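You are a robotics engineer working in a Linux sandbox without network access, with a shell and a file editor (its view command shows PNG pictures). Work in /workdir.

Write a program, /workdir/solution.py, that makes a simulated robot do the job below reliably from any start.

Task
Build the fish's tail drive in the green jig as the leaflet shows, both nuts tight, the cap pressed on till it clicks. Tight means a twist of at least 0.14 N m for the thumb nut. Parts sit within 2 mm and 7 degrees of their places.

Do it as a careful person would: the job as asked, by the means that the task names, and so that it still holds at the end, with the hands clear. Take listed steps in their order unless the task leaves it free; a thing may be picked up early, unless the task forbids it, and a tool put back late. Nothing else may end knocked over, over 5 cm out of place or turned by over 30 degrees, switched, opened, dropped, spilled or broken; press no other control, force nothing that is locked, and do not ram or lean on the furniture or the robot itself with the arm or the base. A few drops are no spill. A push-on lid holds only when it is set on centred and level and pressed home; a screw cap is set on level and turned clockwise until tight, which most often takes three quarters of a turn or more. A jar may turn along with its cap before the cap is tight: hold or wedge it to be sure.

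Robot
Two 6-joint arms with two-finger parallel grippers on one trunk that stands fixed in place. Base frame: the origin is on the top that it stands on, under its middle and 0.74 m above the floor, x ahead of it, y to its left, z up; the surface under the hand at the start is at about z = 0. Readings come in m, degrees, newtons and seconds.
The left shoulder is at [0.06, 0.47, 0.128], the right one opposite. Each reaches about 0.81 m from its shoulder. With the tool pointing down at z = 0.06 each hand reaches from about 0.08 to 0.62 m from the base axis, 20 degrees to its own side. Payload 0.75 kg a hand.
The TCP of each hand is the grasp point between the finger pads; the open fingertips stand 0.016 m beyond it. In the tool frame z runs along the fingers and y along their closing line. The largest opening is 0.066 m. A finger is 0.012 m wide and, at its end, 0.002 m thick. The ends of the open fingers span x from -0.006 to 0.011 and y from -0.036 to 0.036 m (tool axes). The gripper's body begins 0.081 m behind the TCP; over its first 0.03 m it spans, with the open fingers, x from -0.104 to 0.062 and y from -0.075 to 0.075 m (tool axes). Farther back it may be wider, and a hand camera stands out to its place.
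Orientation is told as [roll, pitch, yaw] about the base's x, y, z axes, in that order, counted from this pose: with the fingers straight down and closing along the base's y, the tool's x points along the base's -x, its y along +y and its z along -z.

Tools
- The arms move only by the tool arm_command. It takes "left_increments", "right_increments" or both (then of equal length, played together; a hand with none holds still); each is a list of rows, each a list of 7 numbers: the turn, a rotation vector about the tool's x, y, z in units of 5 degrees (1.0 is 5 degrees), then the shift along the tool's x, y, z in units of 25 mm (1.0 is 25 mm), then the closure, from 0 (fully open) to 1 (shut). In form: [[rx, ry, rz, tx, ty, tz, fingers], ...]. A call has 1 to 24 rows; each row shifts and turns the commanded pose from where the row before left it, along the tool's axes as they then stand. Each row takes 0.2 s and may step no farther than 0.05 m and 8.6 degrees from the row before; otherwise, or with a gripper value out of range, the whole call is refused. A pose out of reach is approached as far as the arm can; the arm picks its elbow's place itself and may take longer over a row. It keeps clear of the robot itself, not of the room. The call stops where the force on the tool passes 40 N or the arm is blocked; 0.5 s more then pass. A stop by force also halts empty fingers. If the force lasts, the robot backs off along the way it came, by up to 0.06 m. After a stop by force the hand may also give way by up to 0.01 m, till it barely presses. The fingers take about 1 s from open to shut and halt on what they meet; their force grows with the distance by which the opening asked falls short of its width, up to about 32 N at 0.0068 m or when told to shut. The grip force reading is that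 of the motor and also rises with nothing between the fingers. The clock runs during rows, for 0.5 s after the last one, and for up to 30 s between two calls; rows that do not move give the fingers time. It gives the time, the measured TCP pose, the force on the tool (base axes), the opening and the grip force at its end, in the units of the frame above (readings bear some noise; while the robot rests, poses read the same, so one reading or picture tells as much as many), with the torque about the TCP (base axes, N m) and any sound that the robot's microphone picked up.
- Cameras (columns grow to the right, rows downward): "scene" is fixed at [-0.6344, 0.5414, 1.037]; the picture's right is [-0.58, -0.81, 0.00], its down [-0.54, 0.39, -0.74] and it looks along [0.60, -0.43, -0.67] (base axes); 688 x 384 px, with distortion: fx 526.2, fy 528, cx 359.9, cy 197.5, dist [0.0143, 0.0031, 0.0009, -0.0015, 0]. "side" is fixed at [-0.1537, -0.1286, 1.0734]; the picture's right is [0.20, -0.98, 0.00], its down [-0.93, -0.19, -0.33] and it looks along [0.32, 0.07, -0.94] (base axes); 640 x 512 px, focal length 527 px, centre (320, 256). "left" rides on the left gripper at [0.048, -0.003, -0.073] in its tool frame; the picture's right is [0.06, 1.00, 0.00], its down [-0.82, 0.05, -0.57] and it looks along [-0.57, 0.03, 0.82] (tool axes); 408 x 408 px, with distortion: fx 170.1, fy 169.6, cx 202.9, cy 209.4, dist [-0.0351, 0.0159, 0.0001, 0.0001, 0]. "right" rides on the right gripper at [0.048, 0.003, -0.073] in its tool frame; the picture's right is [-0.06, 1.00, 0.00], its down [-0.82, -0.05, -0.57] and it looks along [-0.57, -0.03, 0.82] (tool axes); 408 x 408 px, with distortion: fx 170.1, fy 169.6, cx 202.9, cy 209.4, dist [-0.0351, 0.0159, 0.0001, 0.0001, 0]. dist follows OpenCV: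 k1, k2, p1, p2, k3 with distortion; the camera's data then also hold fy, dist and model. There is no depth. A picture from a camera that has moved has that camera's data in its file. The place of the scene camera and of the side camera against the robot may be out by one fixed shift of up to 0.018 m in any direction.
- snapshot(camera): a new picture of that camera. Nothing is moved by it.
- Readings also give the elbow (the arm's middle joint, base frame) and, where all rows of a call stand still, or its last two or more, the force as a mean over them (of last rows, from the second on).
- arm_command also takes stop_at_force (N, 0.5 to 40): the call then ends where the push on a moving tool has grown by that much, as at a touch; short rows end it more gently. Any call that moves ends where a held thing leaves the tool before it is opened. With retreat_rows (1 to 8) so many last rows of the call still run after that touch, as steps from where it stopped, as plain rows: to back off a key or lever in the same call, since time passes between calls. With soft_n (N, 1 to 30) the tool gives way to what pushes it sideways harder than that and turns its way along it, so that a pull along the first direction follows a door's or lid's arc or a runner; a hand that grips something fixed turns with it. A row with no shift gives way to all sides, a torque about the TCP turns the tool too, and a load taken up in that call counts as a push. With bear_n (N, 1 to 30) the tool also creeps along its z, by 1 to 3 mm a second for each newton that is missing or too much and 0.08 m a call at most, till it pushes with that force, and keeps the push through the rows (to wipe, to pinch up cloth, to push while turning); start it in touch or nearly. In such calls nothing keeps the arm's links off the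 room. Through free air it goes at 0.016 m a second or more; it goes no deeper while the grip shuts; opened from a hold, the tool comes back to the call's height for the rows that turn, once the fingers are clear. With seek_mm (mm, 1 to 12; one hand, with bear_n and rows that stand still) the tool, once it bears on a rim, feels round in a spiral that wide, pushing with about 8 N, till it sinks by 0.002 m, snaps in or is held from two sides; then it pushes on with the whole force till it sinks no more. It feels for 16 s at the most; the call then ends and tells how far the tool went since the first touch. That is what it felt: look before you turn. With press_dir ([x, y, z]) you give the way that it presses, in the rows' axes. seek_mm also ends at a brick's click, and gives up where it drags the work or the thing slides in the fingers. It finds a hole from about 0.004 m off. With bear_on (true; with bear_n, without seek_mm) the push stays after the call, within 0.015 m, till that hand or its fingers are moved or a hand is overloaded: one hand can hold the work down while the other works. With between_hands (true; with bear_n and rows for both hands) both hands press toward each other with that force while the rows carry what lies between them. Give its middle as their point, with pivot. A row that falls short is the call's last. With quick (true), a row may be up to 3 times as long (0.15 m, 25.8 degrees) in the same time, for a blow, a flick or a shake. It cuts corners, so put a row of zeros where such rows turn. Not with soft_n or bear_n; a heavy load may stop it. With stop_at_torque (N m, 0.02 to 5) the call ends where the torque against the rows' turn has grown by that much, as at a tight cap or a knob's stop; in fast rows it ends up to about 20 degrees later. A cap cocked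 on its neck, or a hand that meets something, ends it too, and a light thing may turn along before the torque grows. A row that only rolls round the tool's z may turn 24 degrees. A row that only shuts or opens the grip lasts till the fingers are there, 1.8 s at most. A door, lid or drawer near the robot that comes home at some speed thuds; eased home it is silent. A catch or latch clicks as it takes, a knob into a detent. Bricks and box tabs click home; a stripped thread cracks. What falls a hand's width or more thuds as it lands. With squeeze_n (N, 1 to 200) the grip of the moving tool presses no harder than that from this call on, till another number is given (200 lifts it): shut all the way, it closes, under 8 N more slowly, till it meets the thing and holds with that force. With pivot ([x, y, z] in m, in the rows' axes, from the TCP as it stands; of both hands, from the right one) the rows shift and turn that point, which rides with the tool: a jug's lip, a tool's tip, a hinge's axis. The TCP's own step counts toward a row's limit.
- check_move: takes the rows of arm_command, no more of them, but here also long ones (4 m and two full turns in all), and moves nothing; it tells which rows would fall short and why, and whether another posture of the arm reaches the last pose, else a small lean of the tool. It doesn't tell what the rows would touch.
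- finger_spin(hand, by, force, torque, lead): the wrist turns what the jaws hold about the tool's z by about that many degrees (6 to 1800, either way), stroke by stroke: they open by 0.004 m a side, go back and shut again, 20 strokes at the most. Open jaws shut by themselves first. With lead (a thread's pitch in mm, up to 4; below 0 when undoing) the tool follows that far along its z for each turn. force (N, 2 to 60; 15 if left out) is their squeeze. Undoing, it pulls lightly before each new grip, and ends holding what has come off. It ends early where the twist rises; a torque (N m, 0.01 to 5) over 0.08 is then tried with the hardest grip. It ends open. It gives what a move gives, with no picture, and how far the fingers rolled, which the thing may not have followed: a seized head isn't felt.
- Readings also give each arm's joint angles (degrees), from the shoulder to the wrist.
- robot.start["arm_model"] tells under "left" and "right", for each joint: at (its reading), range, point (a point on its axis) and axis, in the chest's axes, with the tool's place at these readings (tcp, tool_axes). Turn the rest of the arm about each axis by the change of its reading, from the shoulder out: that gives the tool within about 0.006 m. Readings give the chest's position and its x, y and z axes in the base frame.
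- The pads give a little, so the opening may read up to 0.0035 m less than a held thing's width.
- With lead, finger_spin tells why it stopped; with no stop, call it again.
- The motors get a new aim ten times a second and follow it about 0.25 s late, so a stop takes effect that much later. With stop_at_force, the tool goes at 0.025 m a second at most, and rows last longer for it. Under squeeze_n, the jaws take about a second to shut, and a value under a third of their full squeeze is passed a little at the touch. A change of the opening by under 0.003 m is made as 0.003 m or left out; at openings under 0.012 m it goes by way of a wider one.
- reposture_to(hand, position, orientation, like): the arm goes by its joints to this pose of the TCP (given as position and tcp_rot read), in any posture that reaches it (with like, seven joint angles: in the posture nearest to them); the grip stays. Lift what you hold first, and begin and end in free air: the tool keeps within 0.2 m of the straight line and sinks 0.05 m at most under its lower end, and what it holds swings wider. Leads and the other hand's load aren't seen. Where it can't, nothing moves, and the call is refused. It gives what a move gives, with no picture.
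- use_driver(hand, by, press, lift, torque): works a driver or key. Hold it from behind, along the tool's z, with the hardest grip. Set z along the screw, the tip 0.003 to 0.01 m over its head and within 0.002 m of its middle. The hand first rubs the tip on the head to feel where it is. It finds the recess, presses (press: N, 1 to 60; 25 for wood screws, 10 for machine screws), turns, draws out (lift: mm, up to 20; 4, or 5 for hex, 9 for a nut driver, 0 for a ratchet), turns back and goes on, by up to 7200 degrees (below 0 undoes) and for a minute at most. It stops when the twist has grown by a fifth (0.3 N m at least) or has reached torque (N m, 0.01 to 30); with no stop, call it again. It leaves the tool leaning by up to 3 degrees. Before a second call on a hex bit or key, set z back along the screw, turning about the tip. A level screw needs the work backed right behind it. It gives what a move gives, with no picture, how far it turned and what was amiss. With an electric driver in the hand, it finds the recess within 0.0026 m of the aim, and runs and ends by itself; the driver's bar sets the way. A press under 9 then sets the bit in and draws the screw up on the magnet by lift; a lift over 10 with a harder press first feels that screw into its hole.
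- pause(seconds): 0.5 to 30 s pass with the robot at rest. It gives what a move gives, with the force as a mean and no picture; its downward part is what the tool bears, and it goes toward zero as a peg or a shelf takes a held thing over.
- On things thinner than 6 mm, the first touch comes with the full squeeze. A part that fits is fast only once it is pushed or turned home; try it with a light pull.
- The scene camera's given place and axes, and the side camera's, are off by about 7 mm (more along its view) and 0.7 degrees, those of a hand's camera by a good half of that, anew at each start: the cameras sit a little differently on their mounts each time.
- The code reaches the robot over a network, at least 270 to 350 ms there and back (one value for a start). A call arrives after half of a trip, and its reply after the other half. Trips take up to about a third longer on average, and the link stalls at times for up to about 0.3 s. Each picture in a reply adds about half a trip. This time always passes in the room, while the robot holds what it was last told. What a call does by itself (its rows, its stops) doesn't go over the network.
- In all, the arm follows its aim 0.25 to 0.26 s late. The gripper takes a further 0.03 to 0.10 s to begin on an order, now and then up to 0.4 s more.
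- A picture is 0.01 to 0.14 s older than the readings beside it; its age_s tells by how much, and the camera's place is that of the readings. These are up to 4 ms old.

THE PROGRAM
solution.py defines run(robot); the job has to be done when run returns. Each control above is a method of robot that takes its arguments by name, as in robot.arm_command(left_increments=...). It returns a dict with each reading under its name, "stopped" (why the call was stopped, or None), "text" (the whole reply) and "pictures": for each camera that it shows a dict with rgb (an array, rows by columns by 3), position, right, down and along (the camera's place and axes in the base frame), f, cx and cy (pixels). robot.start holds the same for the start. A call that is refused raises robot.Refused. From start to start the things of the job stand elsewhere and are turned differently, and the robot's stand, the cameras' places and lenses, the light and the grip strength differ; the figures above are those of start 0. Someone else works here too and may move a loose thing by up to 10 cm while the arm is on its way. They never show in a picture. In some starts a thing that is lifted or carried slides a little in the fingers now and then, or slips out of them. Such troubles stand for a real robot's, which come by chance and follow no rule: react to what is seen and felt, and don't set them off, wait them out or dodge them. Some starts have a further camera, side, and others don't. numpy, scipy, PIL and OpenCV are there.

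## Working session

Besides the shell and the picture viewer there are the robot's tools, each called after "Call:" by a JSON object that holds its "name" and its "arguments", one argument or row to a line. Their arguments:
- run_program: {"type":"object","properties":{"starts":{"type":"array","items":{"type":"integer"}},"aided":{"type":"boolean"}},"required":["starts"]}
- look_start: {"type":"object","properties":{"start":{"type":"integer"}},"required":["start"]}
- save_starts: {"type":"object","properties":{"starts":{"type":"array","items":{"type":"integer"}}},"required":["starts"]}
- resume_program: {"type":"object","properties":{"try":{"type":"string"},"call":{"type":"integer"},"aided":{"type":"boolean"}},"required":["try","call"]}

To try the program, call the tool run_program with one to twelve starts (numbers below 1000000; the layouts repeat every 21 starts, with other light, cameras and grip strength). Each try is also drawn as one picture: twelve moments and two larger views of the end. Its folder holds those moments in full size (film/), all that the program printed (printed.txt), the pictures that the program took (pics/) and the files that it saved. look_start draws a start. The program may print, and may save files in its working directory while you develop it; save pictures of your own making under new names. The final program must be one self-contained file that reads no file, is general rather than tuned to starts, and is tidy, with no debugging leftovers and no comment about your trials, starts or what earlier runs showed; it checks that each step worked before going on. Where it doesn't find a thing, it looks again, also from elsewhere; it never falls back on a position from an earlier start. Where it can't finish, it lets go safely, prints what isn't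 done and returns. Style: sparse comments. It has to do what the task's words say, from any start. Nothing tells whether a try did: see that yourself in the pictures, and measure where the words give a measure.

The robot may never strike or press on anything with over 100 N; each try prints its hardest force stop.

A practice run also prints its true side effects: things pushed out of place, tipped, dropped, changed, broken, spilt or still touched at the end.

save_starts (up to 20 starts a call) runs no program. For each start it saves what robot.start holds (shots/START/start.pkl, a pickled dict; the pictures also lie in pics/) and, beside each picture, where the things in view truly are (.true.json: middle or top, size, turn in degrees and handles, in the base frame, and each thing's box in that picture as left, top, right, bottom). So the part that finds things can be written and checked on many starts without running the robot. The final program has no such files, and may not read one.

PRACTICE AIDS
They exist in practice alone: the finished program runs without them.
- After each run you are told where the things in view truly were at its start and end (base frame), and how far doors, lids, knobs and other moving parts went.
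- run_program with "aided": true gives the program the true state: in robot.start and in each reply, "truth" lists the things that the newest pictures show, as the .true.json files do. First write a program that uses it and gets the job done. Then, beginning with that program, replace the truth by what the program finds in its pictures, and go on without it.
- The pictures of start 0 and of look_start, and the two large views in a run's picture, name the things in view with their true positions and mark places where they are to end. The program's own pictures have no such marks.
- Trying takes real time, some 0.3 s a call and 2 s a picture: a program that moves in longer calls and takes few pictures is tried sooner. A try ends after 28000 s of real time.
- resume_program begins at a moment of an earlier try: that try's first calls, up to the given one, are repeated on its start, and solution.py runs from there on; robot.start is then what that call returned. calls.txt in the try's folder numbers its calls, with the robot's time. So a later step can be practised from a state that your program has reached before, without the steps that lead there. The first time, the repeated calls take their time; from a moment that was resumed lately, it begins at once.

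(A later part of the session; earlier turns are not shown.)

```bash
cd /workdir; cat src/m_pick.py src/l_plan.py
```

```text
# ---------------------------------------------------------------- picking

# First guesses of how a part has slid in the fingers: across them and out of them (mm), and swung (degrees).
SLIDES = [(0, 0, 0), (0, 0, 12), (0, 0, -12), (0, 0, 24), (0, 0, -24), (0, 5, 0), (0, -4, 0),
          (4, 2, 0), (-4, 2, 0), (9, 1, 0), (-9, 1, 0)]


def level(T):
    return flat(*T[:3, 3], yaw_of(T))


def carried(frame, sigma):
    """Covariance, in a body's frame, of twists that have this spread in another frame."""
    R, p = frame[:3, :3], frame[:3, 3]
    M = np.block([[R, np.cross(p, R.T).T], [np.zeros((3, 3)), R]])
    return M @ np.diag(np.square(sigma)) @ M.T


def in_hand(name, grip, slide, depth=3 * MM):
    """A held part, free to slide along the pads by about so many mm and to swing between them."""
    part, side = PARTS[name], aslant(grip)
    swing = 0.5 if name in ('cap', 'fin') and not side else 2.0
    sigma = np.r_[np.array([0.7 * slide, 0.2, slide]) * MM, np.array([0.4, swing * slide, 0.4]) * DEG]
    pad = inv(grip) @ shift(part.pad, 0, TIP - 0.004)
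    spread = carried(pad, sigma) + carried(shift(pad[0, 3] * side), doubt(0, 0, 0, 3 * (side or not part.flats)))
    if name == 'motor':
        spread += carried(pose(turn([0, np.pi / 2, 0]), MESH[name].middle), doubt(0, 0, 0, 5))
    return Body(MESH[kind(name)], grip, spread, True, depth=depth)


def backed(T, hold, by):
    """The tool's pose drawn back from a part: upward, or along the fingers if they hold it from its side."""
    return T @ shift(z=-by) if aslant(hold) else shift(z=by) @ T


def phased(sighting, name):
    """Tries the first body with its teeth turned by parts of their pitch."""
    if PARTS[name].teeth:
        step = np.eye(len(sighting.x))[sighting.slots[0] + 5] * 2 * np.pi / PARTS[name].teeth / 5
        window = sighting.frame(sighting.x)
        if window:
            sighting.x = max((sighting.x + k * step for k in range(-2, 3)),
                             key=lambda x: sighting.match(x, 1, window).gain())
            sighting.refine((1,))
    return sighting


def matches(sightings, scale=1):
    """Renders several fits to one view in the same window."""
    windows = np.array([sighting.frame(sighting.x) or (0, 0, 8, 8) for sighting in sightings])
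    low, high = windows[:, :2].min(0), (windows[:, :2] + windows[:, 2:]).max(0)
    return (sighting.match(sighting.x, scale, (*low, *(high - low))) for sighting in sightings)


def likeliest(sightings, scale=1):
    return sightings[np.argmax([match.gain() for match in matches(sightings, scale)])]


class Picker(Planner):
    """Picks parts up and puts them down."""

    def sight_loose(self, arm, name, reach):
        """Looks at a part that lies near its noted place, and notes it anew."""
        view, mesh, sightings = look(arm), MESH[kind(name)], []
        for T in self.guesses(view, name, reach):
            bodies = [Body(mesh, T, self.loose_doubt(name, T))]
            if T[2, 3] > 0.006 and not tumbled(T):
                bodies.append(Body(MESH[SUPPORTS[name]], flat(*T[:2, 3], 0, yaw_of(T)), doubt(6, 0.7, 0.3, 6)))
            sightings.append(phased(Sighting(view, bodies, len(bodies), doubt(0.1, 0.1, 0.2, 0.1),
                                             coarse_scales(view, bodies[0]) if reach else ()), name))
        best = sightings and likeliest(sightings)
        if not best or best.share() < min(0.25, 0.95 - best.coloured()):
            return None
        self.note(name, best.seen() if tumbled(best.seen()) else level(best.seen()))
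        return best

    def loose_doubt(self, name, T):
        if not tumbled(T):
            return doubt(8 if name == 'fin' else 3, 1, 0.3, 8)
        sigma = doubt(8, 6, 10, 8) if name == 'fin' and name in self.upset else doubt(3, 1, 3, 6)
        return carried(inv(T) @ shift(*T[:3, 3]), sigma)

    def guesses(self, view, name, reach):
        """Poses from which to fit a loose part: as noted, turned another way, off its support, or tumbled."""
        noted, mesh, upset = self.things[name], MESH[kind(name)], name in self.upset
        if not reach or name == 'fin' or tumbled(noted) and not upset:
            yield noted
            if not upset:
                return
        view = self.cleared([view], name)[0]
        if name in ('chassis', 'bridge'):
            tries = [(shift(z=z - noted[2, 3]) @ noted, 36 * DEG) for z in (0, 0.012)[:1 + (name == 'bridge')]]
        else:
            poses = postures(kind(name), apply(noted, mesh.middle)[:2], True) if upset else [shift(z=-noted[2, 3]) @ noted]
            tries = [(T, sweep_of(kind(name), T)) for T in poses]
        for guess, sweep in tries:
            for score, T in search(view, mesh, guess, reach, sweep):
                if score > 0.8 * SIGNS[kind(name)][4]:
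                    yield T
                    if name in ('chassis', 'bridge'):
                        yield T @ flat(0, 0, 0, np.pi)

    def hunt(self, arm, name):
        """Looks for a part from above its last place, then all over the table."""
        last = self.things.pop(name, None)
        self.upset.add(name)
        if last is not None:
            views = []
            for yaw in (0, 120, -120):
                goal = self.lookout(arm, last[:2, 3], yaw * DEG, HIGH if name == 'fin' else 0.17)
                if goal is not None:
                    self.space(self.use(arm)).go(goal)
                    views.append(look(arm))
                if len(views) > 1 + (name == 'fin') and self.find(name, views):
                    return
        views = [view for arm in self.arms for view in self.tour(self.use(arm))]
        if not self.find(name, views):
            raise Trouble(f'the {name} is nowhere to be seen')

    def lookout(self, arm, spot, angle, height):
        """A clear pose from which the hand looks down on a spot, turned by about that angle from facing outward."""
        out, space = spot - arm.chain.base[:2], self.space(arm).alone()
        for z in np.arange(height, HIGH + MM, 0.035):
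            for back in (0, 0.04, 0.08):
                place = arm.chain.base[:2] + out * np.clip(norm(out) - back, 0.2, 0.47) / norm(out)
                goal = pointing_down((*place, z), np.arctan2(out[1], out[0]) + angle)
                q = arm.joints(goal)
                if q is not None and space.clearance(q) > 0.025:
                    return goal
        return None

    def examine(self, name):
        """Looks from close above at a part that may have tumbled."""
        spot = apply(self.things[name], MESH[kind(name)].middle)[:2]
        arm = min(self.arms, key=lambda arm: abs(norm(spot - arm.chain.base[:2]) - 0.3))
        for yaw in (0, 120, -120) * (kind(name) in TUMBLES):
            goal = self.lookout(arm, spot, yaw * DEG, 0.12 if name == 'fin' else 0.065)
            if goal is not None:
                self.use(arm).sync()
                arm.set_gap(OPEN)
                self.space(arm).go(goal)
                if self.sight_loose(arm, name, 0.03):
                    break
        self.upset.discard(name)

    def approach(self, name):
        """Brings a hand over the part; gives the grasp."""
        part, arm = PARTS[name], self.arms[0]
        for _ in range(8):
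            if name not in self.things:
                self.hunt(arm, name)
            if name in self.upset:
                self.examine(name)
            before, grasp = self.things[name], self.plan(name)
            arm = grasp.arm
            if arm is None:
                self.upset.add(name)
                raise Trouble(f'no hand can take the {name} where it lies')
            self.spoilt.append([arm, before @ grasp.hold, 1.0])
            self.use(arm).sync()
            arm.set_gap(opening(grasp.width))
            top = apply(before, MESH[kind(name)].points)[:, 2].max() - apply(before @ grasp.hold, (0, 0, TIP))[2]
            self.space(arm).go(shift(z=top + 0.014) @ before @ grasp.hold)
            if not self.sight_loose(arm, name, 0.014):
                self.hunt(arm, name)
                continue
            change = inv(before) @ self.things[name]
            if tilt_of(change) < 20 * DEG and (part.alike < 90 * DEG or abs(yaw_of(change)) < 20 * DEG):
                hold = self.kept(name, before, grasp.hold)
                if arm.reaches(self.things[name] @ hold):
                    return grasp._replace(hold=hold)
                self.spoilt[-1][2] = np.inf
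        raise Trouble(f'the {name} does not show clearly')

    def kept(self, name, before, hold):
        """The hold on a part that was noted anew; the hand does not turn along with a round one."""
        T, part = self.things[name], PARTS[name]
        if tumbled(T):
            tool = before @ hold
            holds = part.waist_holds(T, np.arctan2(tool[2, 0], -tool[2, 2]), heading(tool))
            return min((hold for hold, _ in holds), key=lambda hold: norm(T @ hold - tool))
        return hold if part.flats else flat(0, 0, 0, yaw_of(before) - yaw_of(T)) @ hold

    def grasp(self, name):
        part = PARTS[name]
        _, arm, hold, width = self.approach(name)
        raised = shift(z=self.higher + 1.2 * MM * (part.tips[2] < MM and not self.support(name)))
        goal = raised @ self.things[name] @ hold
        arm.straight(shift(z=arm.tool[2, 3] - goal[2, 3]) @ goal)
        for _ in range(4):
            arm.through([shift(z=0.008) @ goal, goal])
            before = self.things[name]
            if not self.sight_loose(arm, name, 0):
                self.upset.add(name)
                raise Trouble(f'the {name} is not between the fingers')
            hold = self.kept(name, before, hold)
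            goal = raised @ self.things[name] @ hold
            miss = arm.miss(goal)
            if norm(miss[:3]) < 1.6 * MM and abs(miss[5]) < 2 * DEG:
                break
        grip = inv(goal) @ self.things[name]
        pad = apply(inv(grip), (0, 0, TIP))
        grip[[0, 2], 3] += (apply(inv(arm.tool) @ self.things[name], pad) - (0, 0, TIP))[[0, 2]]
        self.origin = self.things[name]
        gap = self.shut(arm, name, grip, width)
        if not arm.load:
            self.upset.add(name)
            self.higher = np.clip(self.higher + 1.5 * MM * np.sign(gap - width), -1.5 * MM, 3 * MM)
            raise Trouble(f'the fingers did not close on the {name}')
        self.higher = 0.0
        return arm

    def shut(self, arm, name, grip, width):
        """Closes the fingers on a part, and opens them again unless they hold it; gives the gap that they reached."""
        before = arm.gap
        arm.set_gap(0)
        arm.send([arm.aim_q] * 3)
        gap, arm.load, arm.width = arm.gap, (name, grip), width
        if not arm.holds:
            arm.load = None
            arm.set_gap(before)
        return gap

    def pick(self, name):
        if name != 'fin' and name in self.things:
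            self.make_room(self.things[name][:3, 3], lambda: self.plan(name).cost)
        arm = self.grasp(name)
        arm.straight(shift(z=0.025) @ arm.tool, 0.04)
        self.keep_hold(arm)
        sighting = phased(Sighting(look(arm), [in_hand(*arm.load, 0.8)], scales=(3, 2, 1)), name)
        slid = self.slid(sighting)
        arm.load = name, sighting.placed(0) if slid is None else slid
        return arm

    def keep_hold(self, arm):
        if not arm.holds:
            raise Trouble(f'the {arm.load[0]} has slipped')

    def slid(self, sighting):
        """The held part's pose if it has clearly slid or swung out of the one that was fitted, or else None."""
        view, name, grip = sighting.view, sighting.view.arm.load[0], sighting.placed(0)
        backdrop = [Body(body.members, sighting.seen(k)) for k, body in enumerate(sighting.bodies) if k]
        pivot, tool = shift(PARTS[name].pad, 0, TIP - 0.004), doubt(0.1, 0.1, 0.05, 0.05)
        scale = 2 if PARTS[name].ends > 0.03 else 1
        loose = in_hand(name, grip, 5.0, (6 if name == 'fin' else 2.5 / scale) * MM)
        guesses = [pivot @ pose(turn([0, pitch * DEG, 0]), (x * MM, 0, z * MM)) @ inv(pivot) @ grip for x, z, pitch in SLIDES]
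        best = likeliest([Sighting(view, [loose] + backdrop, 1, tool, (), (2 * scale + 1, scale + 1), guess)
                          for guess in guesses], scale)
        best.refine(range(scale, 0, -1))
        phased(best, name)
        before, after = (apply(inv(view.arm.mount), T[:3, 3]) for T in (grip, best.placed(0)))
        swing = turn_vector(best.placed(0)[:3, :3] @ grip[:3, :3].T)[1]
        if norm(np.cross(before, after)) < MM * norm(before) and abs(swing) < 3 * DEG:
            return best.placed(0) if norm(after - before) > 4 * MM else None
        kept = Sighting(view, [in_hand(name, grip, 0.3)] + backdrop, 1, tool, scales=(1,))
        needed = 0.3 if 1 - best.share() < 0.8 * (1 - kept.share()) else 0.6
        return best.placed(0) if Match.lead(*matches([best, kept])) > needed else None

    def release(self, arm):
        name, grip = arm.load
        self.things[name] = arm.tool @ grip
        arm.load = None
        arm.set_gap(min(max(arm.gap + 0.012, 0.026 * (name == 'fin')), OPEN))
        arm.straight(backed(arm.tool, grip, 0.055 if name == 'fin' else 0.03), 0.05, False)
        arm.sync()

    def put_down(self, arm):
        (name, grip), place = arm.load, self.berth(arm)
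        self.space(arm).go(shift(z=0.025) @ place @ inv(grip))
        self.keep_hold(arm)
        arm.straight(shift(z=-1.5 * MM) @ place @ inv(grip), 0.02, False)
        self.release(arm)
        self.things[name] = settled(place)
        if aslant(grip) or name == 'fin':
            self.upset.add(name)

    def make_room(self, spot, cost):
        """Slides the fin on its stand, staying near its place, if that lowers the cost of some work at a spot."""
        def cost_after(step):
            self.note('fin', shift(*step) @ here)
            after = cost()
            self.note('fin', here)
            return after

        if not self.support('fin') or (now := cost()) < 3:
            return
        here = self.things['fin']
        home = here if self.fin_home is None else self.fin_home
        own = np.concatenate(self.clouds(set(self.things) - {'fin', 'stand'}))
        tree, sail = KDTree(np.concatenate(self.clouds(['fin', 'stand']))), own[own[:, 2] > 0.13, :2]
        least = min(tree.query(own)[0].min(), 0.009) - MM
        steps = [(home - here)[:3, 3] + spin(angle) @ [length, 0, 0]
                 for angle in np.arange(0, 360, 15) * DEG for length in (0.022, 0.032, 0.04)]
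        steps = [step for step in steps if all(tree.query(own + step * k / 6)[0].min() > least for k in range(1, 7))]
        steps.sort(key=lambda step: -np.linalg.norm(sail + step[:2] - spot[:2], axis=1).min())
        step = min(steps[:12] + [np.zeros(3)], key=cost_after)
        if cost_after(step) < now - 1.2:
            arm = self.grasp('fin')
            self.fin_home = home
            try:
                arm.straight(shift(*step) @ arm.tool, 0.03, False)
            finally:
                self.release(arm)
                self.note('fin', level(shift(z=0.012 - self.things['fin'][2, 3]) @ self.things['fin']))
            self.sight_loose(arm, 'fin', 0.014)


# ---------------------------------------------------------------- grasps

PAD = 3.4 * MM
# The most that the hand can lean with its fingertips at the table.
LEAN = 38 * DEG
# What it costs to set a part down on the way and take it anew.
DETOUR = 12.0
Grasp = namedtuple('Grasp', 'cost arm hold width')


class Part:
    """How a part is held and where it goes, in mm and degrees.

    seat: x, y, z, turn in the chassis; tips: x, z of the fingertips in the part; entry: height over the seat at which
    it begins to slide on; drop: height from which it may be let go; over: how far something else reaches past the
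    entry; ends: half its length, if it has to enter at both ends; alike: the turn that leaves it the same; jaws: how
    far they may be turned from across the chassis; length: its size, if it can be lifted by its ends; waist: x, z
    and width of a round place by which it is taken once it has tumbled, and how far the fingertips reach past that.
    """

    def __init__(self, seat, tips, width, entry, drop, over=0, ends=0, alike=360, flats=True, jaws=90, teeth=0,
                 pad=PAD, length=0, waist=()):
        self.seat = flat(*np.array(seat[:3]) * MM, seat[3] * DEG)
        self.tips = np.array([tips[0], 0, tips[1]]) * MM
        self.width, self.entry, self.drop, self.over = np.array([width, entry, drop, over]) * MM
        self.ends, self.length, self.alike, self.jaws = ends * MM, length * MM, alike * DEG, jaws * DEG
        self.flats, self.teeth, self.pad, self.waist = flats, teeth, pad, np.array(waist) * MM

    def hold(self, yaw, lean):
        """The tool's pose in the part."""
        tips = self.tips + 5 * MM * abs(np.sin(lean)) * UP
        return pose(spin(yaw) @ DOWN @ turn([0, lean, 0]), tips) @ shift(-self.pad, 0, -TIP)

    def holds(self, lean):
        """All such poses, each with the part's width between the jaws."""
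        found = [(self.hold(yaw, lean), self.width) for yaw in np.arange(0, 359, 180 if self.flats else 15) * DEG]
        if self.length:
            found += [(shift(-self.tips[0]) @ self.hold(yaw, lean), self.length) for yaw in (np.pi / 2, -np.pi / 2)]
        return found

    def waist_holds(self, T, lean, yaw=0.0):
        """The same for a part that has tumbled into that pose, with the hand leaning toward its top."""
        x, z, width, depth = self.waist
        headings = [np.arctan2(T[1, 2], T[0, 2])] if T[2, 2] > -0.95 else yaw + np.arange(0, 360, 30) * DEG
        found = []
        for toward, side in itertools.product(headings, {x, -x}):
            place = apply(T, (side, 0, z))
            reach = min(depth, (place[2] - MM - 5 * MM * abs(np.sin(lean))) / np.cos(lean))
            R = spin(toward + np.pi * (lean < 0)) @ DOWN @ turn([0, lean, 0])
            found.append((inv(T) @ pose(R, place) @ shift(-PAD, 0, reach - TIP), width))
        return found


PARTS = {
    'chassis': Part((0, 0, 0, 0), (0, 2), 52, 5.5, 3, ends=75),
    'crown': Part((-12.5, 0, 4, 0), (0, 7.5), 10.5, 12.2, 10, alike=15, flats=False, jaws=35, teeth=28,
                  waist=(0, 2, 28, 4.5)),
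    'motor': Part((-40.9, 0, 4, 0), (-4.9, 3), 20, 7.7, 5, ends=15, length=38.3),
    'middle': Part((7.5, 0, 11.7, 0), (0, 7.5), 10.5, 12, 10, alike=15, flats=False, jaws=35, teeth=32,
                   waist=(0, 2, 32, 4.5)),
    'sector': Part((34.5, 0, 19.3, 0), (0, 8), 12.6, 9.4, 7, flats=False, waist=(0, 12, 12.6, 4)),
    'bridge': Part((0, 0, 28.9, 0), (0, 0), 24, 18, 5, over=6, ends=71),
    'nut 1': Part((-71.1, 0, 40.8, 0), (0, 5), 21, 6.1, 3.6, alike=15, flats=False, pad=0, waist=(0, 10, 21, 4.5)),
    'nut 2': Part((71.1, 0, 40.8, 0), (0, 5), 21, 6.1, 3.6, alike=15, flats=False, pad=0, waist=(0, 10, 21, 4.5)),
    'arm': Part((34.5, 0, 37, 90), (0, 1.5), 16, 6.7, 4.2, over=9, alike=180, waist=(37, 17, 4.3, 4)),
    'cap': Part((34.5, 0, 47, 0), (0, 4), 14, 6, 3.5, alike=15, flats=False, waist=(0, 6.5, 14, 3)),
    'fin': Part((34.5, 0, 45.5, 90), (0, 88), 3, 14, 8, ends=37, alike=180, waist=(37, 3.5, 11, 2.3)),
}
GEARS = ('crown', 'middle', 'sector')
SWINGING = ('sector', 'arm', 'cap', 'fin')


def opening(width):
    return min(max(width + 0.02, 0.03), OPEN)


def aslant(hold):
    """Whether a part is held from its side."""
    return tumbled(hold @ pose(DOWN))


def seatable(name, hold, width):
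    if name == 'fin':
        return tilt_of(hold @ pose(DOWN)) < 60 * DEG
    return width == PARTS[name].width and not aslant(hold)


def righted(name, grip):
    """How a held part is set on the table: as nearly upright as the hand can lean, or flat if it cannot stand."""
    if not aslant(grip):
        return np.eye(4)
    swung = np.arctan2(grip[0, 2], -grip[2, 2])
    lean = np.clip(swung - np.sign(swung) * 92 * DEG * (name == 'fin'), -LEAN, LEAN)
    return MESH[kind(name)].resting(DOWN @ turn([0, lean, 0]) @ grip[:3, :3], np.zeros(2))


def settled(T):
    """The pose that a part takes when it is let go in this one."""
    return flat(*T[:2, 3], 0, yaw_of(T)) if 5 * DEG < tilt_of(T) < 65 * DEG else T


def strain(space, T, spare=1):
    """How awkward that pose is for the arm; infinite where it will not do, with that much room to spare."""
    chain = space.arm.chain
    wrist = chain.wrist(T)
    slack, out = chain.span - norm(wrist), norm(wrist[:2])
    q = space.arm.joints(T) if slack > 0.009 + 0.003 * spare and out > 0.15 + 0.005 * spare else None
    higher = None if q is None else space.arm.joints(shift(z=0.05) @ T, q)
    if higher is None or abs(q[5]) > (172 - 2 * spare) * DEG or chain.span - norm(wrist + 0.07 * UP) < 0.009 * spare:
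        return np.inf
    clearance = min(space.clearance(q), space.clearance(higher), space.clearance((q + higher) / 2))
    if clearance < 0.0005 + 0.0025 * spare:
        return np.inf
    return (3 * max(1 - clearance / 0.02, 0) ** 2 + 3 * max(1 - slack / 0.07, 0) ** 2 + max(1 - (out - 0.155) / 0.04, 0)
            + 0.05 * q[5] ** 2 + max(abs(q[5]) / DEG - 155, 0) ** 2 / 100 + 0.5 * out)


class Planner(Finder):
    """Chooses the arm and the grasp for each part."""

    def __init__(self, robot):
        super().__init__(robot)
        self.built, self.swing, self.spoilt, self.higher = {}, 0.0, [], 0.0
        self.origin, self.loosed, self.fin_home = None, None, None

    def nest(self, jig):
        """The chassis's place in the jig, with its motor end on the left of someone who reads the leaflet."""
        ahead = self.things['leaflet'][:3, 3] - jig[:3, 3]
        return jig @ flat(0, 0, 0.01, np.pi * (jig[:3, 0] @ np.cross(UP, ahead) > 0))

    def place(self, name):
        """A part's seat in the chassis."""
        return PARTS[name].seat @ flat(0, 0, 0, self.swing * (name in SWINGING))

    def seat(self, name):
        return (self.things['chassis'] if self.built else self.nest(self.things['jig'])) @ self.place(name)

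    def work_space(self, arm, name):
        return self.space(arm, PARTS[name].width + 0.012, ['jig', name, *self.built]).alone()

    def seating(self, space, name, hold, spare=1):
        """Strain and turn of the easiest way to set a part, held so, on its seat."""
        part, seat, options = PARTS[name], self.seat(name), [(np.inf, 0.0)]
        for yaw in np.arange(0, 359 * DEG, part.alike):
            T = seat @ flat(0, 0, 0, yaw) @ hold
            if abs(wrap(heading(T) - yaw_of(seat), np.pi)) <= part.jaws + (1 - spare) * 5 * DEG + 1e-6:
                options.append((strain(space, T, spare), yaw))
        return min(options)

    def grasps(self, arm, name, lean):
        part, T, spaces = PARTS[name], self.things[name], {}
        there, seating = self.work_space(arm, name), None
        holds = part.holds(lean)
        if tumbled(T):
            # Only with its front edge below does a finger clear the fin's bar.
            holds = [hold for way in (-1, 1)[:1 + (name != 'fin')]
                     for hold in part.waist_holds(T, way * (LEAN - abs(lean)))] * bool(lean >= 0)
        for hold, width in holds:
            if width not in spaces:
                spaces[width] = self.space(arm, opening(width), [name, self.support(name)]).alone()
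            tried = sum(cost for other, bad, cost in self.spoilt
                        if other is arm and norm(untwist(inv(bad) @ T @ hold) * [9, 9, 9, 1, 1, 1]) < 0.11)
            cost = strain(spaces[width], T @ hold) + tried + (lean / (20 * DEG)) ** 2
            if cost < np.inf:
                if seating is None or part.alike > 90 * DEG:
                    seating = self.seating(there, name, hold)[0] if seatable(name, hold, width) else np.inf
                yield Grasp(cost + min(seating, DETOUR), arm, hold, width)

    def allowed(self, arm, goal):
        """Close to its post or to the arm's own foot, only the robot can tell whether the hand may go there."""
        toward = min(-goal[:2, 3], arm.chain.base[:2] - goal[:2, 3], key=norm)
        crowded = norm((self.rig.other(arm).tool - goal)[:2, 3]) < 0.25
        if norm(toward) > 0.25 or crowded or arm.reaches(shift(*2.5 * MM * toward / norm(toward)) @ goal):
            return True
        self.spoilt.append([arm, goal, np.inf])
        return False

    def plan(self, name):
        """The best grasp for a loose part."""
        best = Grasp(np.inf, None, None, 0.0)
        for lean in np.array([0, 8, 16, 24, 32]) * DEG:
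            if best.cost > 0.5 + (lean / (20 * DEG)) ** 2:
                options = [grasp for arm in self.arms for way in {lean, -lean} for grasp in self.grasps(arm, name, way)]
                best = next((grasp for grasp in sorted(options, key=cost_of)
                             if grasp.cost < best.cost and self.allowed(grasp.arm, self.things[name] @ grasp.hold)), best)
        return best

    def free_places(self, name, rest):
        """Poses on the table, each that one shifted and turned, at which a part lies clear of all else."""
        others = KDTree(np.concatenate(self.clouds([name]))[:, :2])
        for x, y, yaw in np.random.default_rng(0).uniform((0, -0.5, 0), (0.5, 0.5, 2 * np.pi), (4000, 3)):
            outline = apply(flat(x, y, 0, yaw) @ rest, MESH[kind(name)].cloud)
            if self.area.find_simplex(outline[outline[:, 2] < 0.01, :2]).min() >= 0 \
                    and others.query(outline[:, :2], distance_upper_bound=0.025)[0].min() == np.inf:
                yield flat(x, y, 0, yaw) @ rest

    def berth(self, arm):
        """Where to set the held part down so that it can be taken well: where it came from, or some free place."""
        name, grip = arm.load
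        space = self.space(arm, arm.gap + 0.012, [SUPPORTS.get(name)]).alone()

        def effort(T):
            return strain(space, T @ inv(grip), 0.5)

        turns = [0] if aslant(grip) else np.arange(0, 359 * DEG, PARTS[name].alike)
        back = min((self.origin @ flat(0, 0, 0, yaw) for yaw in turns), key=effort)
        options = []
        for T in itertools.chain([back] * (name != 'fin' and not aslant(grip)), self.free_places(name, righted(name, grip))):
            if (cost := effort(T)) < np.inf and self.allowed(arm, T @ inv(grip)):
                self.things[name] = settled(T)
                options.append((cost + self.plan(name).cost, T))
                if min(options, key=cost_of)[0] < 2 + 0.1 * len(options) + 5 * (T is back) + DETOUR * (tilt_of(T) > 95 * DEG):
                    break
        return min(options, key=cost_of, default=(0, back))[1]
```

```bash
cd /workdir; cat src/g_arm.py src/h_sight.py
```

```text
# ---------------------------------------------------------------- arms

OPEN = 66 * MM
TIP = 15.8 * MM
# Spread of an arm's errors: joint offsets, joint sag for each N m, and the tool's pose on the wrist.
ARM_ERRORS = np.r_[np.array([1.5, 1.5, 1.5, 3, 3, 3, 0.001, 0.1, 0.2, 0.7, 0.7, 0.001]) * DEG,
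                   np.array([0.5, 0.4, 1.0]) * MM, np.full(3, 0.2 * DEG)]


class Trouble(Exception):
    """A step did not work out."""


class Arm:
    """Tracks the pose an arm was told to hold, and the pose at which its tool truly is."""

    def __init__(self, rig, hand):
        self.rig, self.hand = rig, hand
        start = rig.robot.start
        self.chain = Chain(start['arm_model'][hand], start['chest position'])
        self.errors = np.zeros(18)
        self.take(start)
        self.mount, self.blur, self.table = inv(self.read) @ View(start['pictures'][hand]).given, 0.8, None
        self.closure, self.load, self.width, self.tours = 1 - min(self.gap / OPEN, 1), None, 0.0, 0
        self.lose_aim()

    def take(self, reply):
        angles = Rotation.from_euler('xyz', reply[self.hand + '_tcp_rot'], degrees=True)
        self.read = pose(angles.as_matrix() @ DOWN, reply[self.hand + '_position'])
        q = np.array(reply[self.hand + '_joint angles'])[JOINTS] * DEG
        exact = self.chain.refine(self.read, q)
        self.q = exact if exact is not None and np.abs(exact - q).max() < DEG else q
        self.gap = reply[self.hand + '_finger_gap']
        self.force = np.array(reply[self.hand + '_ft_force'])
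        self.twist = reply[self.hand + '_moment'][2]

    def true(self, q, errors=None):
        errors = self.errors if errors is None else errors
        return self.chain.tool(q + errors[:6] + errors[6:12] * self.chain.torques(q)) @ twist(errors[12:])

    @property
    def tool(self):
        return self.true(self.q)

    def joints(self, goal, near=None):
        """The readings at which the tool truly has that pose, or None."""
        goal = goal @ inv(twist(self.errors[12:]))
        q = self.chain.solve(goal) if near is None else self.chain.refine(goal, near + self.errors[:6])
        if q is None:
            return None
        q = q - self.errors[:6] - self.errors[6:12] * self.chain.torques(q)
        if near is None:
            q[5] = wrap(q[5])
        return q if self.chain.allows(q) else None

    def lag(self, q, direction):
        """How far each joint's aim leads its reading when it moves that way, or is best left at rest (0)."""
        load = self.chain.torques(q)[1]
        middle = np.array([0, -0.12 - 0.125 * load, -0.45, 0, 0, 0]) * DEG
        width = np.array([0.14, 0.15 + 0.08 * abs(load), 0.42, 0.18, 0.22, 0.25]) * DEG
        return middle + direction * width

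    def lose_aim(self):
        measured = 'now the measured one' in (self.rig.reply.get('stopped') or '')
        self.aim_q = self.q + self.lag(self.q, 0) * (not measured)
        self.aim, self.synced = self.chain.tool(self.aim_q), False

    def sync(self):
        """Makes the aim known again by setting it to where the arm rests."""
        if not self.synced:
            self.aim_q = self.q + self.lag(self.q, 0)
            self.aim = self.chain.tool(self.aim_q)
            angles = Rotation.from_matrix(self.aim[:3, :3] @ DOWN).as_euler('xyz', degrees=True)
            self.rig.call('reposture_to', hand=self.hand, position=self.aim[:3, 3].tolist(),
                          orientation=angles.tolist(), like=np.insert(self.q / DEG, 2, 0).tolist())
            self.synced = True

    def rows(self, aims):
        rows, last = [], self.aim
        for q in aims:
            T = self.chain.tool(q)
            step = untwist(inv(last) @ T)
            rows.append([*(step[3:] / (5 * DEG)).tolist(), *(step[:3] / 0.025).tolist(), float(self.closure)])
            last = T
        return rows

    def send(self, aims, **options):
        """One row for each set of joint aims."""
        for first in range(0, len(aims), 24):
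            batch = aims[first:first + 24]
            reply = self.rig.call('arm_command', **{self.hand + '_increments': self.rows(batch)}, **options)
            fault = reply['stopped'] or next((key for key in reply if 'out of reach' in key), None)
            if fault:
                self.lose_aim()
                raise Trouble(f'the {self.hand} arm stopped: {fault}')
            self.aim_q, self.aim = batch[-1], self.chain.tool(batch[-1])

    def paced(self, aims, speed):
        """Rows along joint aims that start and end gently."""
        aims = np.array([self.aim_q, *aims])
        aims = np.concatenate([np.linspace(a, b, int(np.abs(b - a).max() / (4 * DEG)) + 2)[:-1]
                               for a, b in zip(aims, aims[1:])] + [aims[-1:]])
        tools = [self.chain.tool(q) for q in aims]
        steps = [untwist(inv(a) @ b) for a, b in zip(tools, tools[1:])]
        times = np.cumsum([0] + [max(norm(s[:3]) / (0.2 * speed), norm(s[3:]) / (7.5 * DEG), 1e-9) for s in steps])
        count = int(np.ceil(times[-1])) + (2 if times[-1] > 1 else 0)
        paces = np.minimum(np.minimum(np.arange(count) + 1, count - np.arange(count)) * 0.36, 1)
        at = np.cumsum(paces) / paces.sum() * times[-1]
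        return list(np.stack([np.interp(at, times, column) for column in aims.T], 1))

    def follow(self, path, speed=0.15, free=True):
        """Moves through joint readings, leading each joint by its play, and comes to rest."""
        aims, last = [], self.q
        for q in path:
            aims.append(q + self.lag(q, np.clip((q - last) / (0.1 * DEG), -1, 1)))
            last = q
        first = self.q + self.lag(self.q, np.clip((path[0] - self.q) / (0.3 * DEG), -1, 1))
        self.send([first] + self.paced([first] + aims, speed) + [aims[-1], last + self.lag(last, 0)])
        # The aim wanders a little with every call; in free air the readings tell where to.
        drift = self.read[:3, 3] - self.chain.tool(last)[:3, 3]
        if free and norm(drift) < 4 * MM:
            q = self.chain.refine(shift(*drift / 2) @ self.aim, self.aim_q)
            if q is not None:
                self.aim_q, self.aim = q, self.chain.tool(q)

    def through(self, goals, speed=0.06, free=True):
        """Moves in straight lines through the poses."""
        here, q, path = self.tool, self.q, []
        for goal in goals:
            step = np.r_[goal[:3, 3] - here[:3, 3], turn_vector(goal[:3, :3] @ here[:3, :3].T)]
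            count = int(max(norm(step[:3]) / 0.015, norm(step[3:]) / (5 * DEG))) + 1
            for part in np.arange(1, count + 1) / count:
                q = self.joints(pose(turn(step[3:] * part) @ here[:3, :3], here[:3, 3] + step[:3] * part), q)
                if q is None:
                    raise Trouble(f'out of the {self.hand} arm\'s reach')
                path.append(q)
            here = goal
        self.follow(path, speed, free)

    def straight(self, goal, speed=0.06, free=True):
        self.through([goal], speed, free)

    def dither(self, goals):
        """Goes to each of some nearby poses in turn."""
        aims, last = [self.aim_q], self.q
        for goal in goals:
            q = self.joints(goal, last)
            if q is not None:
                aim = q + self.lag(q, np.clip((q - last) / (0.1 * DEG), -1, 1))
                aims += [*np.linspace(aims[-1], aim, int(np.abs(aim - aims[-1]).sum() / (8 * DEG)) + 2)[1:], aim]
                last = q
        self.send(aims[1:] + [last + self.lag(last, 0)])

    @property
    def rolled(self):
        return self.chain.clockwise * self.aim_q[5]

    def roll(self, angle, step, **options):
        """Turns the wrist alone, clockwise; tells whether it got there."""
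        count = int(np.ceil(abs(angle) / step))
        rows = [[0, 0, float(angle / count / (5 * DEG)), 0, 0, 0, self.closure]] * count
        if self.rig.call('arm_command', **{self.hand + '_increments': rows}, **options)['stopped']:
            self.lose_aim()
            return False
        self.aim_q = self.aim_q + [0, 0, 0, 0, 0, self.chain.clockwise * angle]
        self.aim = self.chain.tool(self.aim_q)
        return True

    def feel(self, **options):
        """Leaves it to the robot to press straight down."""
        rows, way = [[0] * 6 + [self.closure]] * 3, (-self.read[2, :3]).tolist()
        self.rig.call('arm_command', **{self.hand + '_increments': rows}, press_dir=way, **options)
        self.lose_aim()
        self.sync()

    def reaches(self, goal):
        """Whether the robot will let the tool come down to that pose."""
        q = self.joints(goal)
        if q is None:
            return False
        path = [point for point in (self.joints(shift(z=z) @ goal, q) for z in (0.06, 0.03)) if point is not None] + [q]
        rows = self.rows([*np.linspace(self.aim_q, path[0], 5)[1:4], *path])
        text = self.rig.ask('check_move', **{self.hand + '_increments': rows})['text']
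        return not any(f'row {k}:' in text for k in (4, 5, 6))

    def miss(self, goal, point=(0, 0, TIP)):
        """The shift of a point of the tool, and the turn, that are still to go."""
        here = self.tool
        return np.r_[apply(goal, point) - apply(here, point), turn_vector(goal[:3, :3] @ here[:3, :3].T)]

    @property
    def holds(self):
        return max(self.width - 4.5 * MM, 1.2 * MM) < self.gap < self.width + 1.5 * MM

    def set_gap(self, gap, **options):
        self.closure = float(np.clip(1 - gap / OPEN, 0, 1))
        self.send([self.aim_q] * 2, **options)


class Rig:
    """The robot's two arms."""

    def __init__(self, robot):
        self.robot, self.reply, self.heard = robot, robot.start, ''
        self.arms = [Arm(self, hand) for hand in ('left', 'right')]

    def ask(self, control, **arguments):
        try:
            return getattr(self.robot, control)(**arguments)
        except self.robot.Refused as refusal:
            raise Trouble(f'{control} was refused: {refusal}') from None

    def call(self, control, **arguments):
        self.reply = self.ask(control, **arguments)
        for arm in self.arms:
            arm.take(self.reply)
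        self.heard += str(self.reply.get('heard') or '')
        return self.reply

    @property
    def clicked(self):
        return 'snap' in self.heard or 'click' in self.heard

    def other(self, arm):
        return self.arms[arm is self.arms[0]]


# ---------------------------------------------------------------- sight

def doubt(across, height, tilt, yaw):
    return np.array([across * MM, across * MM, height * MM, tilt * DEG, tilt * DEG, yaw * DEG])


class Body:
    """Meshes that move as one. Its pose is in the base frame, in the body that it sits on, or in the hand.

    One picture tells depth badly, so a fit may also take it for nearer or farther than it is, by about `depth`.
    """

    def __init__(self, members, pose, sigma=None, held=False, on=None, depth=1.2 * MM):
        self.members = members if isinstance(members, list) else [(members, np.eye(4))]
        self.pose, self.sigma, self.held, self.on, self.depth = pose, sigma, held, on, depth


def look(arm):
    view = View(arm.rig.ask('snapshot', camera=arm.hand)['pictures'][arm.hand])
    view.arm, view.q, view.gap = arm, arm.q, arm.gap
    return register(view)


def register(view):
    """Gives the view what is known by now of its arm and camera."""
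    arm = view.arm
    view.tool = arm.true(view.q)
    view.pose, view.blur = view.tool @ arm.mount, arm.blur
    if arm.table is not getattr(view, 'table', None):
        view.table, view.maps = arm.table, {}
    quads = np.concatenate([apply(T, mesh.faces) for mesh, T in zip(FINGERS, finger_poses(arm.mount, view.gap))])
    index, _ = raster(view, quads, (0, 0, view.w, view.h), 1)
    view.free = cv2.erode((index == 0).astype(np.float32), np.ones((5, 5), np.uint8))
    return view


def finger_poses(mount, gap):
    return [inv(mount) @ shift(y=side * gap / 2) for side in (1, -1)]


class FingerShot(Shot):
    """The fingers, as seen by a camera that sits a little off its given place."""

    def __init__(self, view):
        super().__init__(view, FINGERS, 2, (0, 130, view.w, 270))

    def mount(self, x):
        return shift(*x[:3]) @ self.view.arm.mount @ pose(turn(x[3:]))

    def poses(self, x):
        return finger_poses(self.mount(x), self.view.gap)


def calibrate_camera(arm, views):
    """Finds how the camera sits, and how sharp it is, from the fingers in its pictures."""
    def likeness(x):
        return np.mean([match.share(0) + match.share(1) for match in (shot.match(x) for shot in shots)])

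    shots, sigma = [FingerShot(view) for view in views], doubt(3, 5, 0.35, 0.35)
    x = max((fit([shot], sigma, None, (16, 11, 7, 4, 2))[0] for shot in shots), key=likeness)
    x = fit(shots, sigma, x, (2, 1))[0]
    scores = {}
    for blur in (0.5, 0.75, 1.0, 1.3, 1.7):
        for view in views:
            view.blur = blur
        scores[blur] = likeness(x)
    arm.mount, arm.blur = shots[0].mount(x), max(scores, key=scores.get)


class Sighting(Shot):
    """Fits bodies, and the tool's own small error, to a view. Only the first `framed` bodies set the window."""

    def __init__(self, view, bodies, framed=1, tool=doubt(0.7, 0.7, 0.2, 0.2), coarse=(), scales=(2, 1), start=None):
        self.bodies, self.firsts = bodies, np.cumsum([0] + [len(body.members) for body in bodies])
        super().__init__(view, [mesh for body in bodies for mesh, _ in body.members] + FINGERS, self.firsts[framed])
        loose = [body for body in bodies if body.sigma is not None]
        self.slots = [7 + 7 * loose.index(body) if body in loose else None for body in bodies]
        spreads = [tool, [1.5 * MM]] + [s for body in loose for s in (body.sigma, [body.depth])]
        self.prior = block_diag(*(s if np.ndim(s) == 2 else np.diag(np.square(s)) for s in spreads))
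        self.x, self.H = np.zeros(len(self.prior)), None
        if start is not None:
            self.x[7:13] = untwist(inv(bodies[0].pose) @ start)
        if coarse:
            self.view = painted(view, self.meshes[:self.framed])
            self.refine(coarse)
            self.view = view
        self.refine(scales)

    def refine(self, scales):
        self.x, self.H = fit([self], self.prior, self.x, scales)

    def placed(self, k, x=None):
        x = self.x if x is None else x
        body, slot = self.bodies[k], self.slots[k]
        T = body.pose @ twist(x[slot:slot + 6]) if slot else body.pose.copy()
        return self.placed(self.bodies.index(body.on), x) @ T if body.on else T

    def poses(self, x):
        mount = self.view.arm.mount
        eyes = inv(self.view.tool @ twist(x[:6]) @ mount), inv(mount)
        frames = [eyes[body.held] @ self.placed(k, x) for k, body in enumerate(self.bodies)]
        for T, slot in zip(frames, self.slots):
            if slot:
                T[:3, 3] *= 1 + x[slot + 6] / norm(T[:3, 3])
        return [T @ local for T, body in zip(frames, self.bodies) for _, local in body.members] \
            + finger_poses(mount, self.view.gap + x[6])

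    def seen(self, k=0):
        """The body's pose as this arm would have it from here."""
        return self.view.tool @ inv(self.view.tool @ twist(self.x[:6])) @ self.placed(k)

    def share(self, k=0):
        return self.last.share(self.firsts[k]) if self.last else 0.0

    def coloured(self):
        """How much of the first body shows the paints that it should have."""
        if not self.last:
            return 0.0
        (x0, y0, w, h), fine, paints = self.last.window, self.last.fine, self.meshes[0].paints
        index, found = self.last.index[fine // 2::fine, fine // 2::fine], [[0.0]]
        for paint in set(paints.tolist()) & set(PAINTS):
            inside = np.isin(index, np.flatnonzero(paints == paint) + 1)
            found.append(paint_map(self.view, paint)[y0:y0 + h, x0:x0 + w][inside] > 0)
        return np.concatenate(found).mean()

    def tool_weight(self):
        """Whitens the error of the tool's pose as the picture alone tells it."""
        H = self.H + block_diag(np.zeros((6, 6)), np.linalg.inv(self.prior[6:, 6:]))
        H = H[:6, :6] - H[:6, 6:] @ np.linalg.solve(H[6:, 6:], H[6:, :6])
        spread = np.linalg.inv(H / 4 + np.diag(doubt(50, 50, 10, 10) ** -2.0)) + np.diag(doubt(0.2, 0.2, 0.06, 0.06) ** 2)
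        return np.linalg.inv(np.linalg.cholesky(spread))


def coarse_scales(view, body):
    mesh = body.members[0][0]
    where = (view.tool @ body.pose if body.held else body.pose)[:3, 3]
    size = norm(mesh.high - mesh.low) * view.f / norm(view.pose[:3, 3] - where)
    return sorted({int(np.clip(size / parts, 2, 12)) for parts in (18, 36)}, reverse=True)


class Calibration:
    """The arms' errors and the jig's pose, from all sightings of the jig."""

    def __init__(self, arms, jig):
        self.arms, self.first, self.jig = arms, jig, jig
        self.x, self.records = np.zeros(3 + 18 * len(arms)), {}
        self.sigma = np.r_[0.05, 0.05, 0.3, np.tile(ARM_ERRORS, len(arms))]
        self.spread = np.diag(self.sigma ** 2)

    def add(self, sighting, jig):
        """Takes a sighting in which the jig was held fixed at that pose."""
        view = sighting.view
        self.records[view.arm.hand, view.q.tobytes()] = \
            view.arm, view.q, inv(jig) @ view.tool @ twist(sighting.x[:6]), sighting.tool_weight()

    def slots(self, arm):
        return np.r_[:3, 3 + 18 * self.arms.index(arm) + np.arange(18)]

    def in_jig(self, arm, q, x):
        return inv(self.first @ flat(x[0], x[1], 0, x[2])) @ arm.true(q, x[3:])

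    def solve(self, rounds=3):
        for _ in range(rounds):
            H, g = np.diag(self.sigma ** -2.0), -self.x / self.sigma ** 2
            for arm, q, T, weight in self.records.values():
                slots = self.slots(arm)
                r, J = jacobian(lambda x: weight @ untwist(inv(T) @ self.in_jig(arm, q, x)), self.x[slots])
                trust = 1 / (1 + r @ r / 12)
                H[np.ix_(slots, slots)] += trust * J.T @ J
                g[slots] -= trust * J.T @ r
            self.spread = np.linalg.inv(H)
            self.x = self.x + self.spread @ g
        self.jig = self.first @ flat(self.x[0], self.x[1], 0, self.x[2])
        for arm in self.arms:
            arm.errors = self.x[self.slots(arm)[3:]]

    def tool_doubt(self, arm, q):
        """How far the tool may be from where it is reckoned, against the jig."""
        slots = self.slots(arm)
        T = self.in_jig(arm, q, self.x[slots])
        J = jacobian(lambda x: untwist(inv(T) @ self.in_jig(arm, q, x)), self.x[slots])[1]
        return np.hypot(np.sqrt(np.diag(J @ self.spread[np.ix_(slots, slots)] @ J.T)), doubt(0.4, 0.4, 0.15, 0.15))


def blobs(view, paint, height):
    """Outlines on a level at that height of the patches of one paint."""
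    mask = (paint_map(view, paint) * view.free > 0.5).astype(np.uint8)
    labels = cv2.connectedComponents(cv2.morphologyEx(mask, cv2.MORPH_CLOSE, np.ones((3, 3), np.uint8)))[1]
    v, u = np.nonzero(labels)
    rays = view.rays(u, v)
    fall = -rays[:, 2] / np.linalg.norm(rays, axis=1)
    depth = (view.pose[2, 3] - height) / np.maximum(-rays[:, 2], 1e-3)
    spots, areas = view.pose[:2, 3] + rays[:, :2] * depth[:, None], (depth / view.f) ** 2 / np.maximum(-rays[:, 2], 1e-3)
    order = np.argsort(labels[v, u], kind='stable')
    for k in np.split(order, np.flatnonzero(np.diff(labels[v, u][order])) + 1):
        if len(k) >= 4 and fall[k].mean() > 0.5:
            yield spots[k], areas[k].sum()


def visible(view, body):
    """The part of a body that lies in the picture and is not hidden by the fingers."""
    local = apply(inv(view.pose) @ body.pose, body.members[0][0].cloud)
    u, v = view.project(local).round().clip(-1, 9999).astype(int).T
    inside = (local[:, 2] > 0.02) & (u >= 0) & (v >= 0) & (u < view.w) & (v < view.h)
    return view.free[v[inside], u[inside]].sum() / len(local)
```

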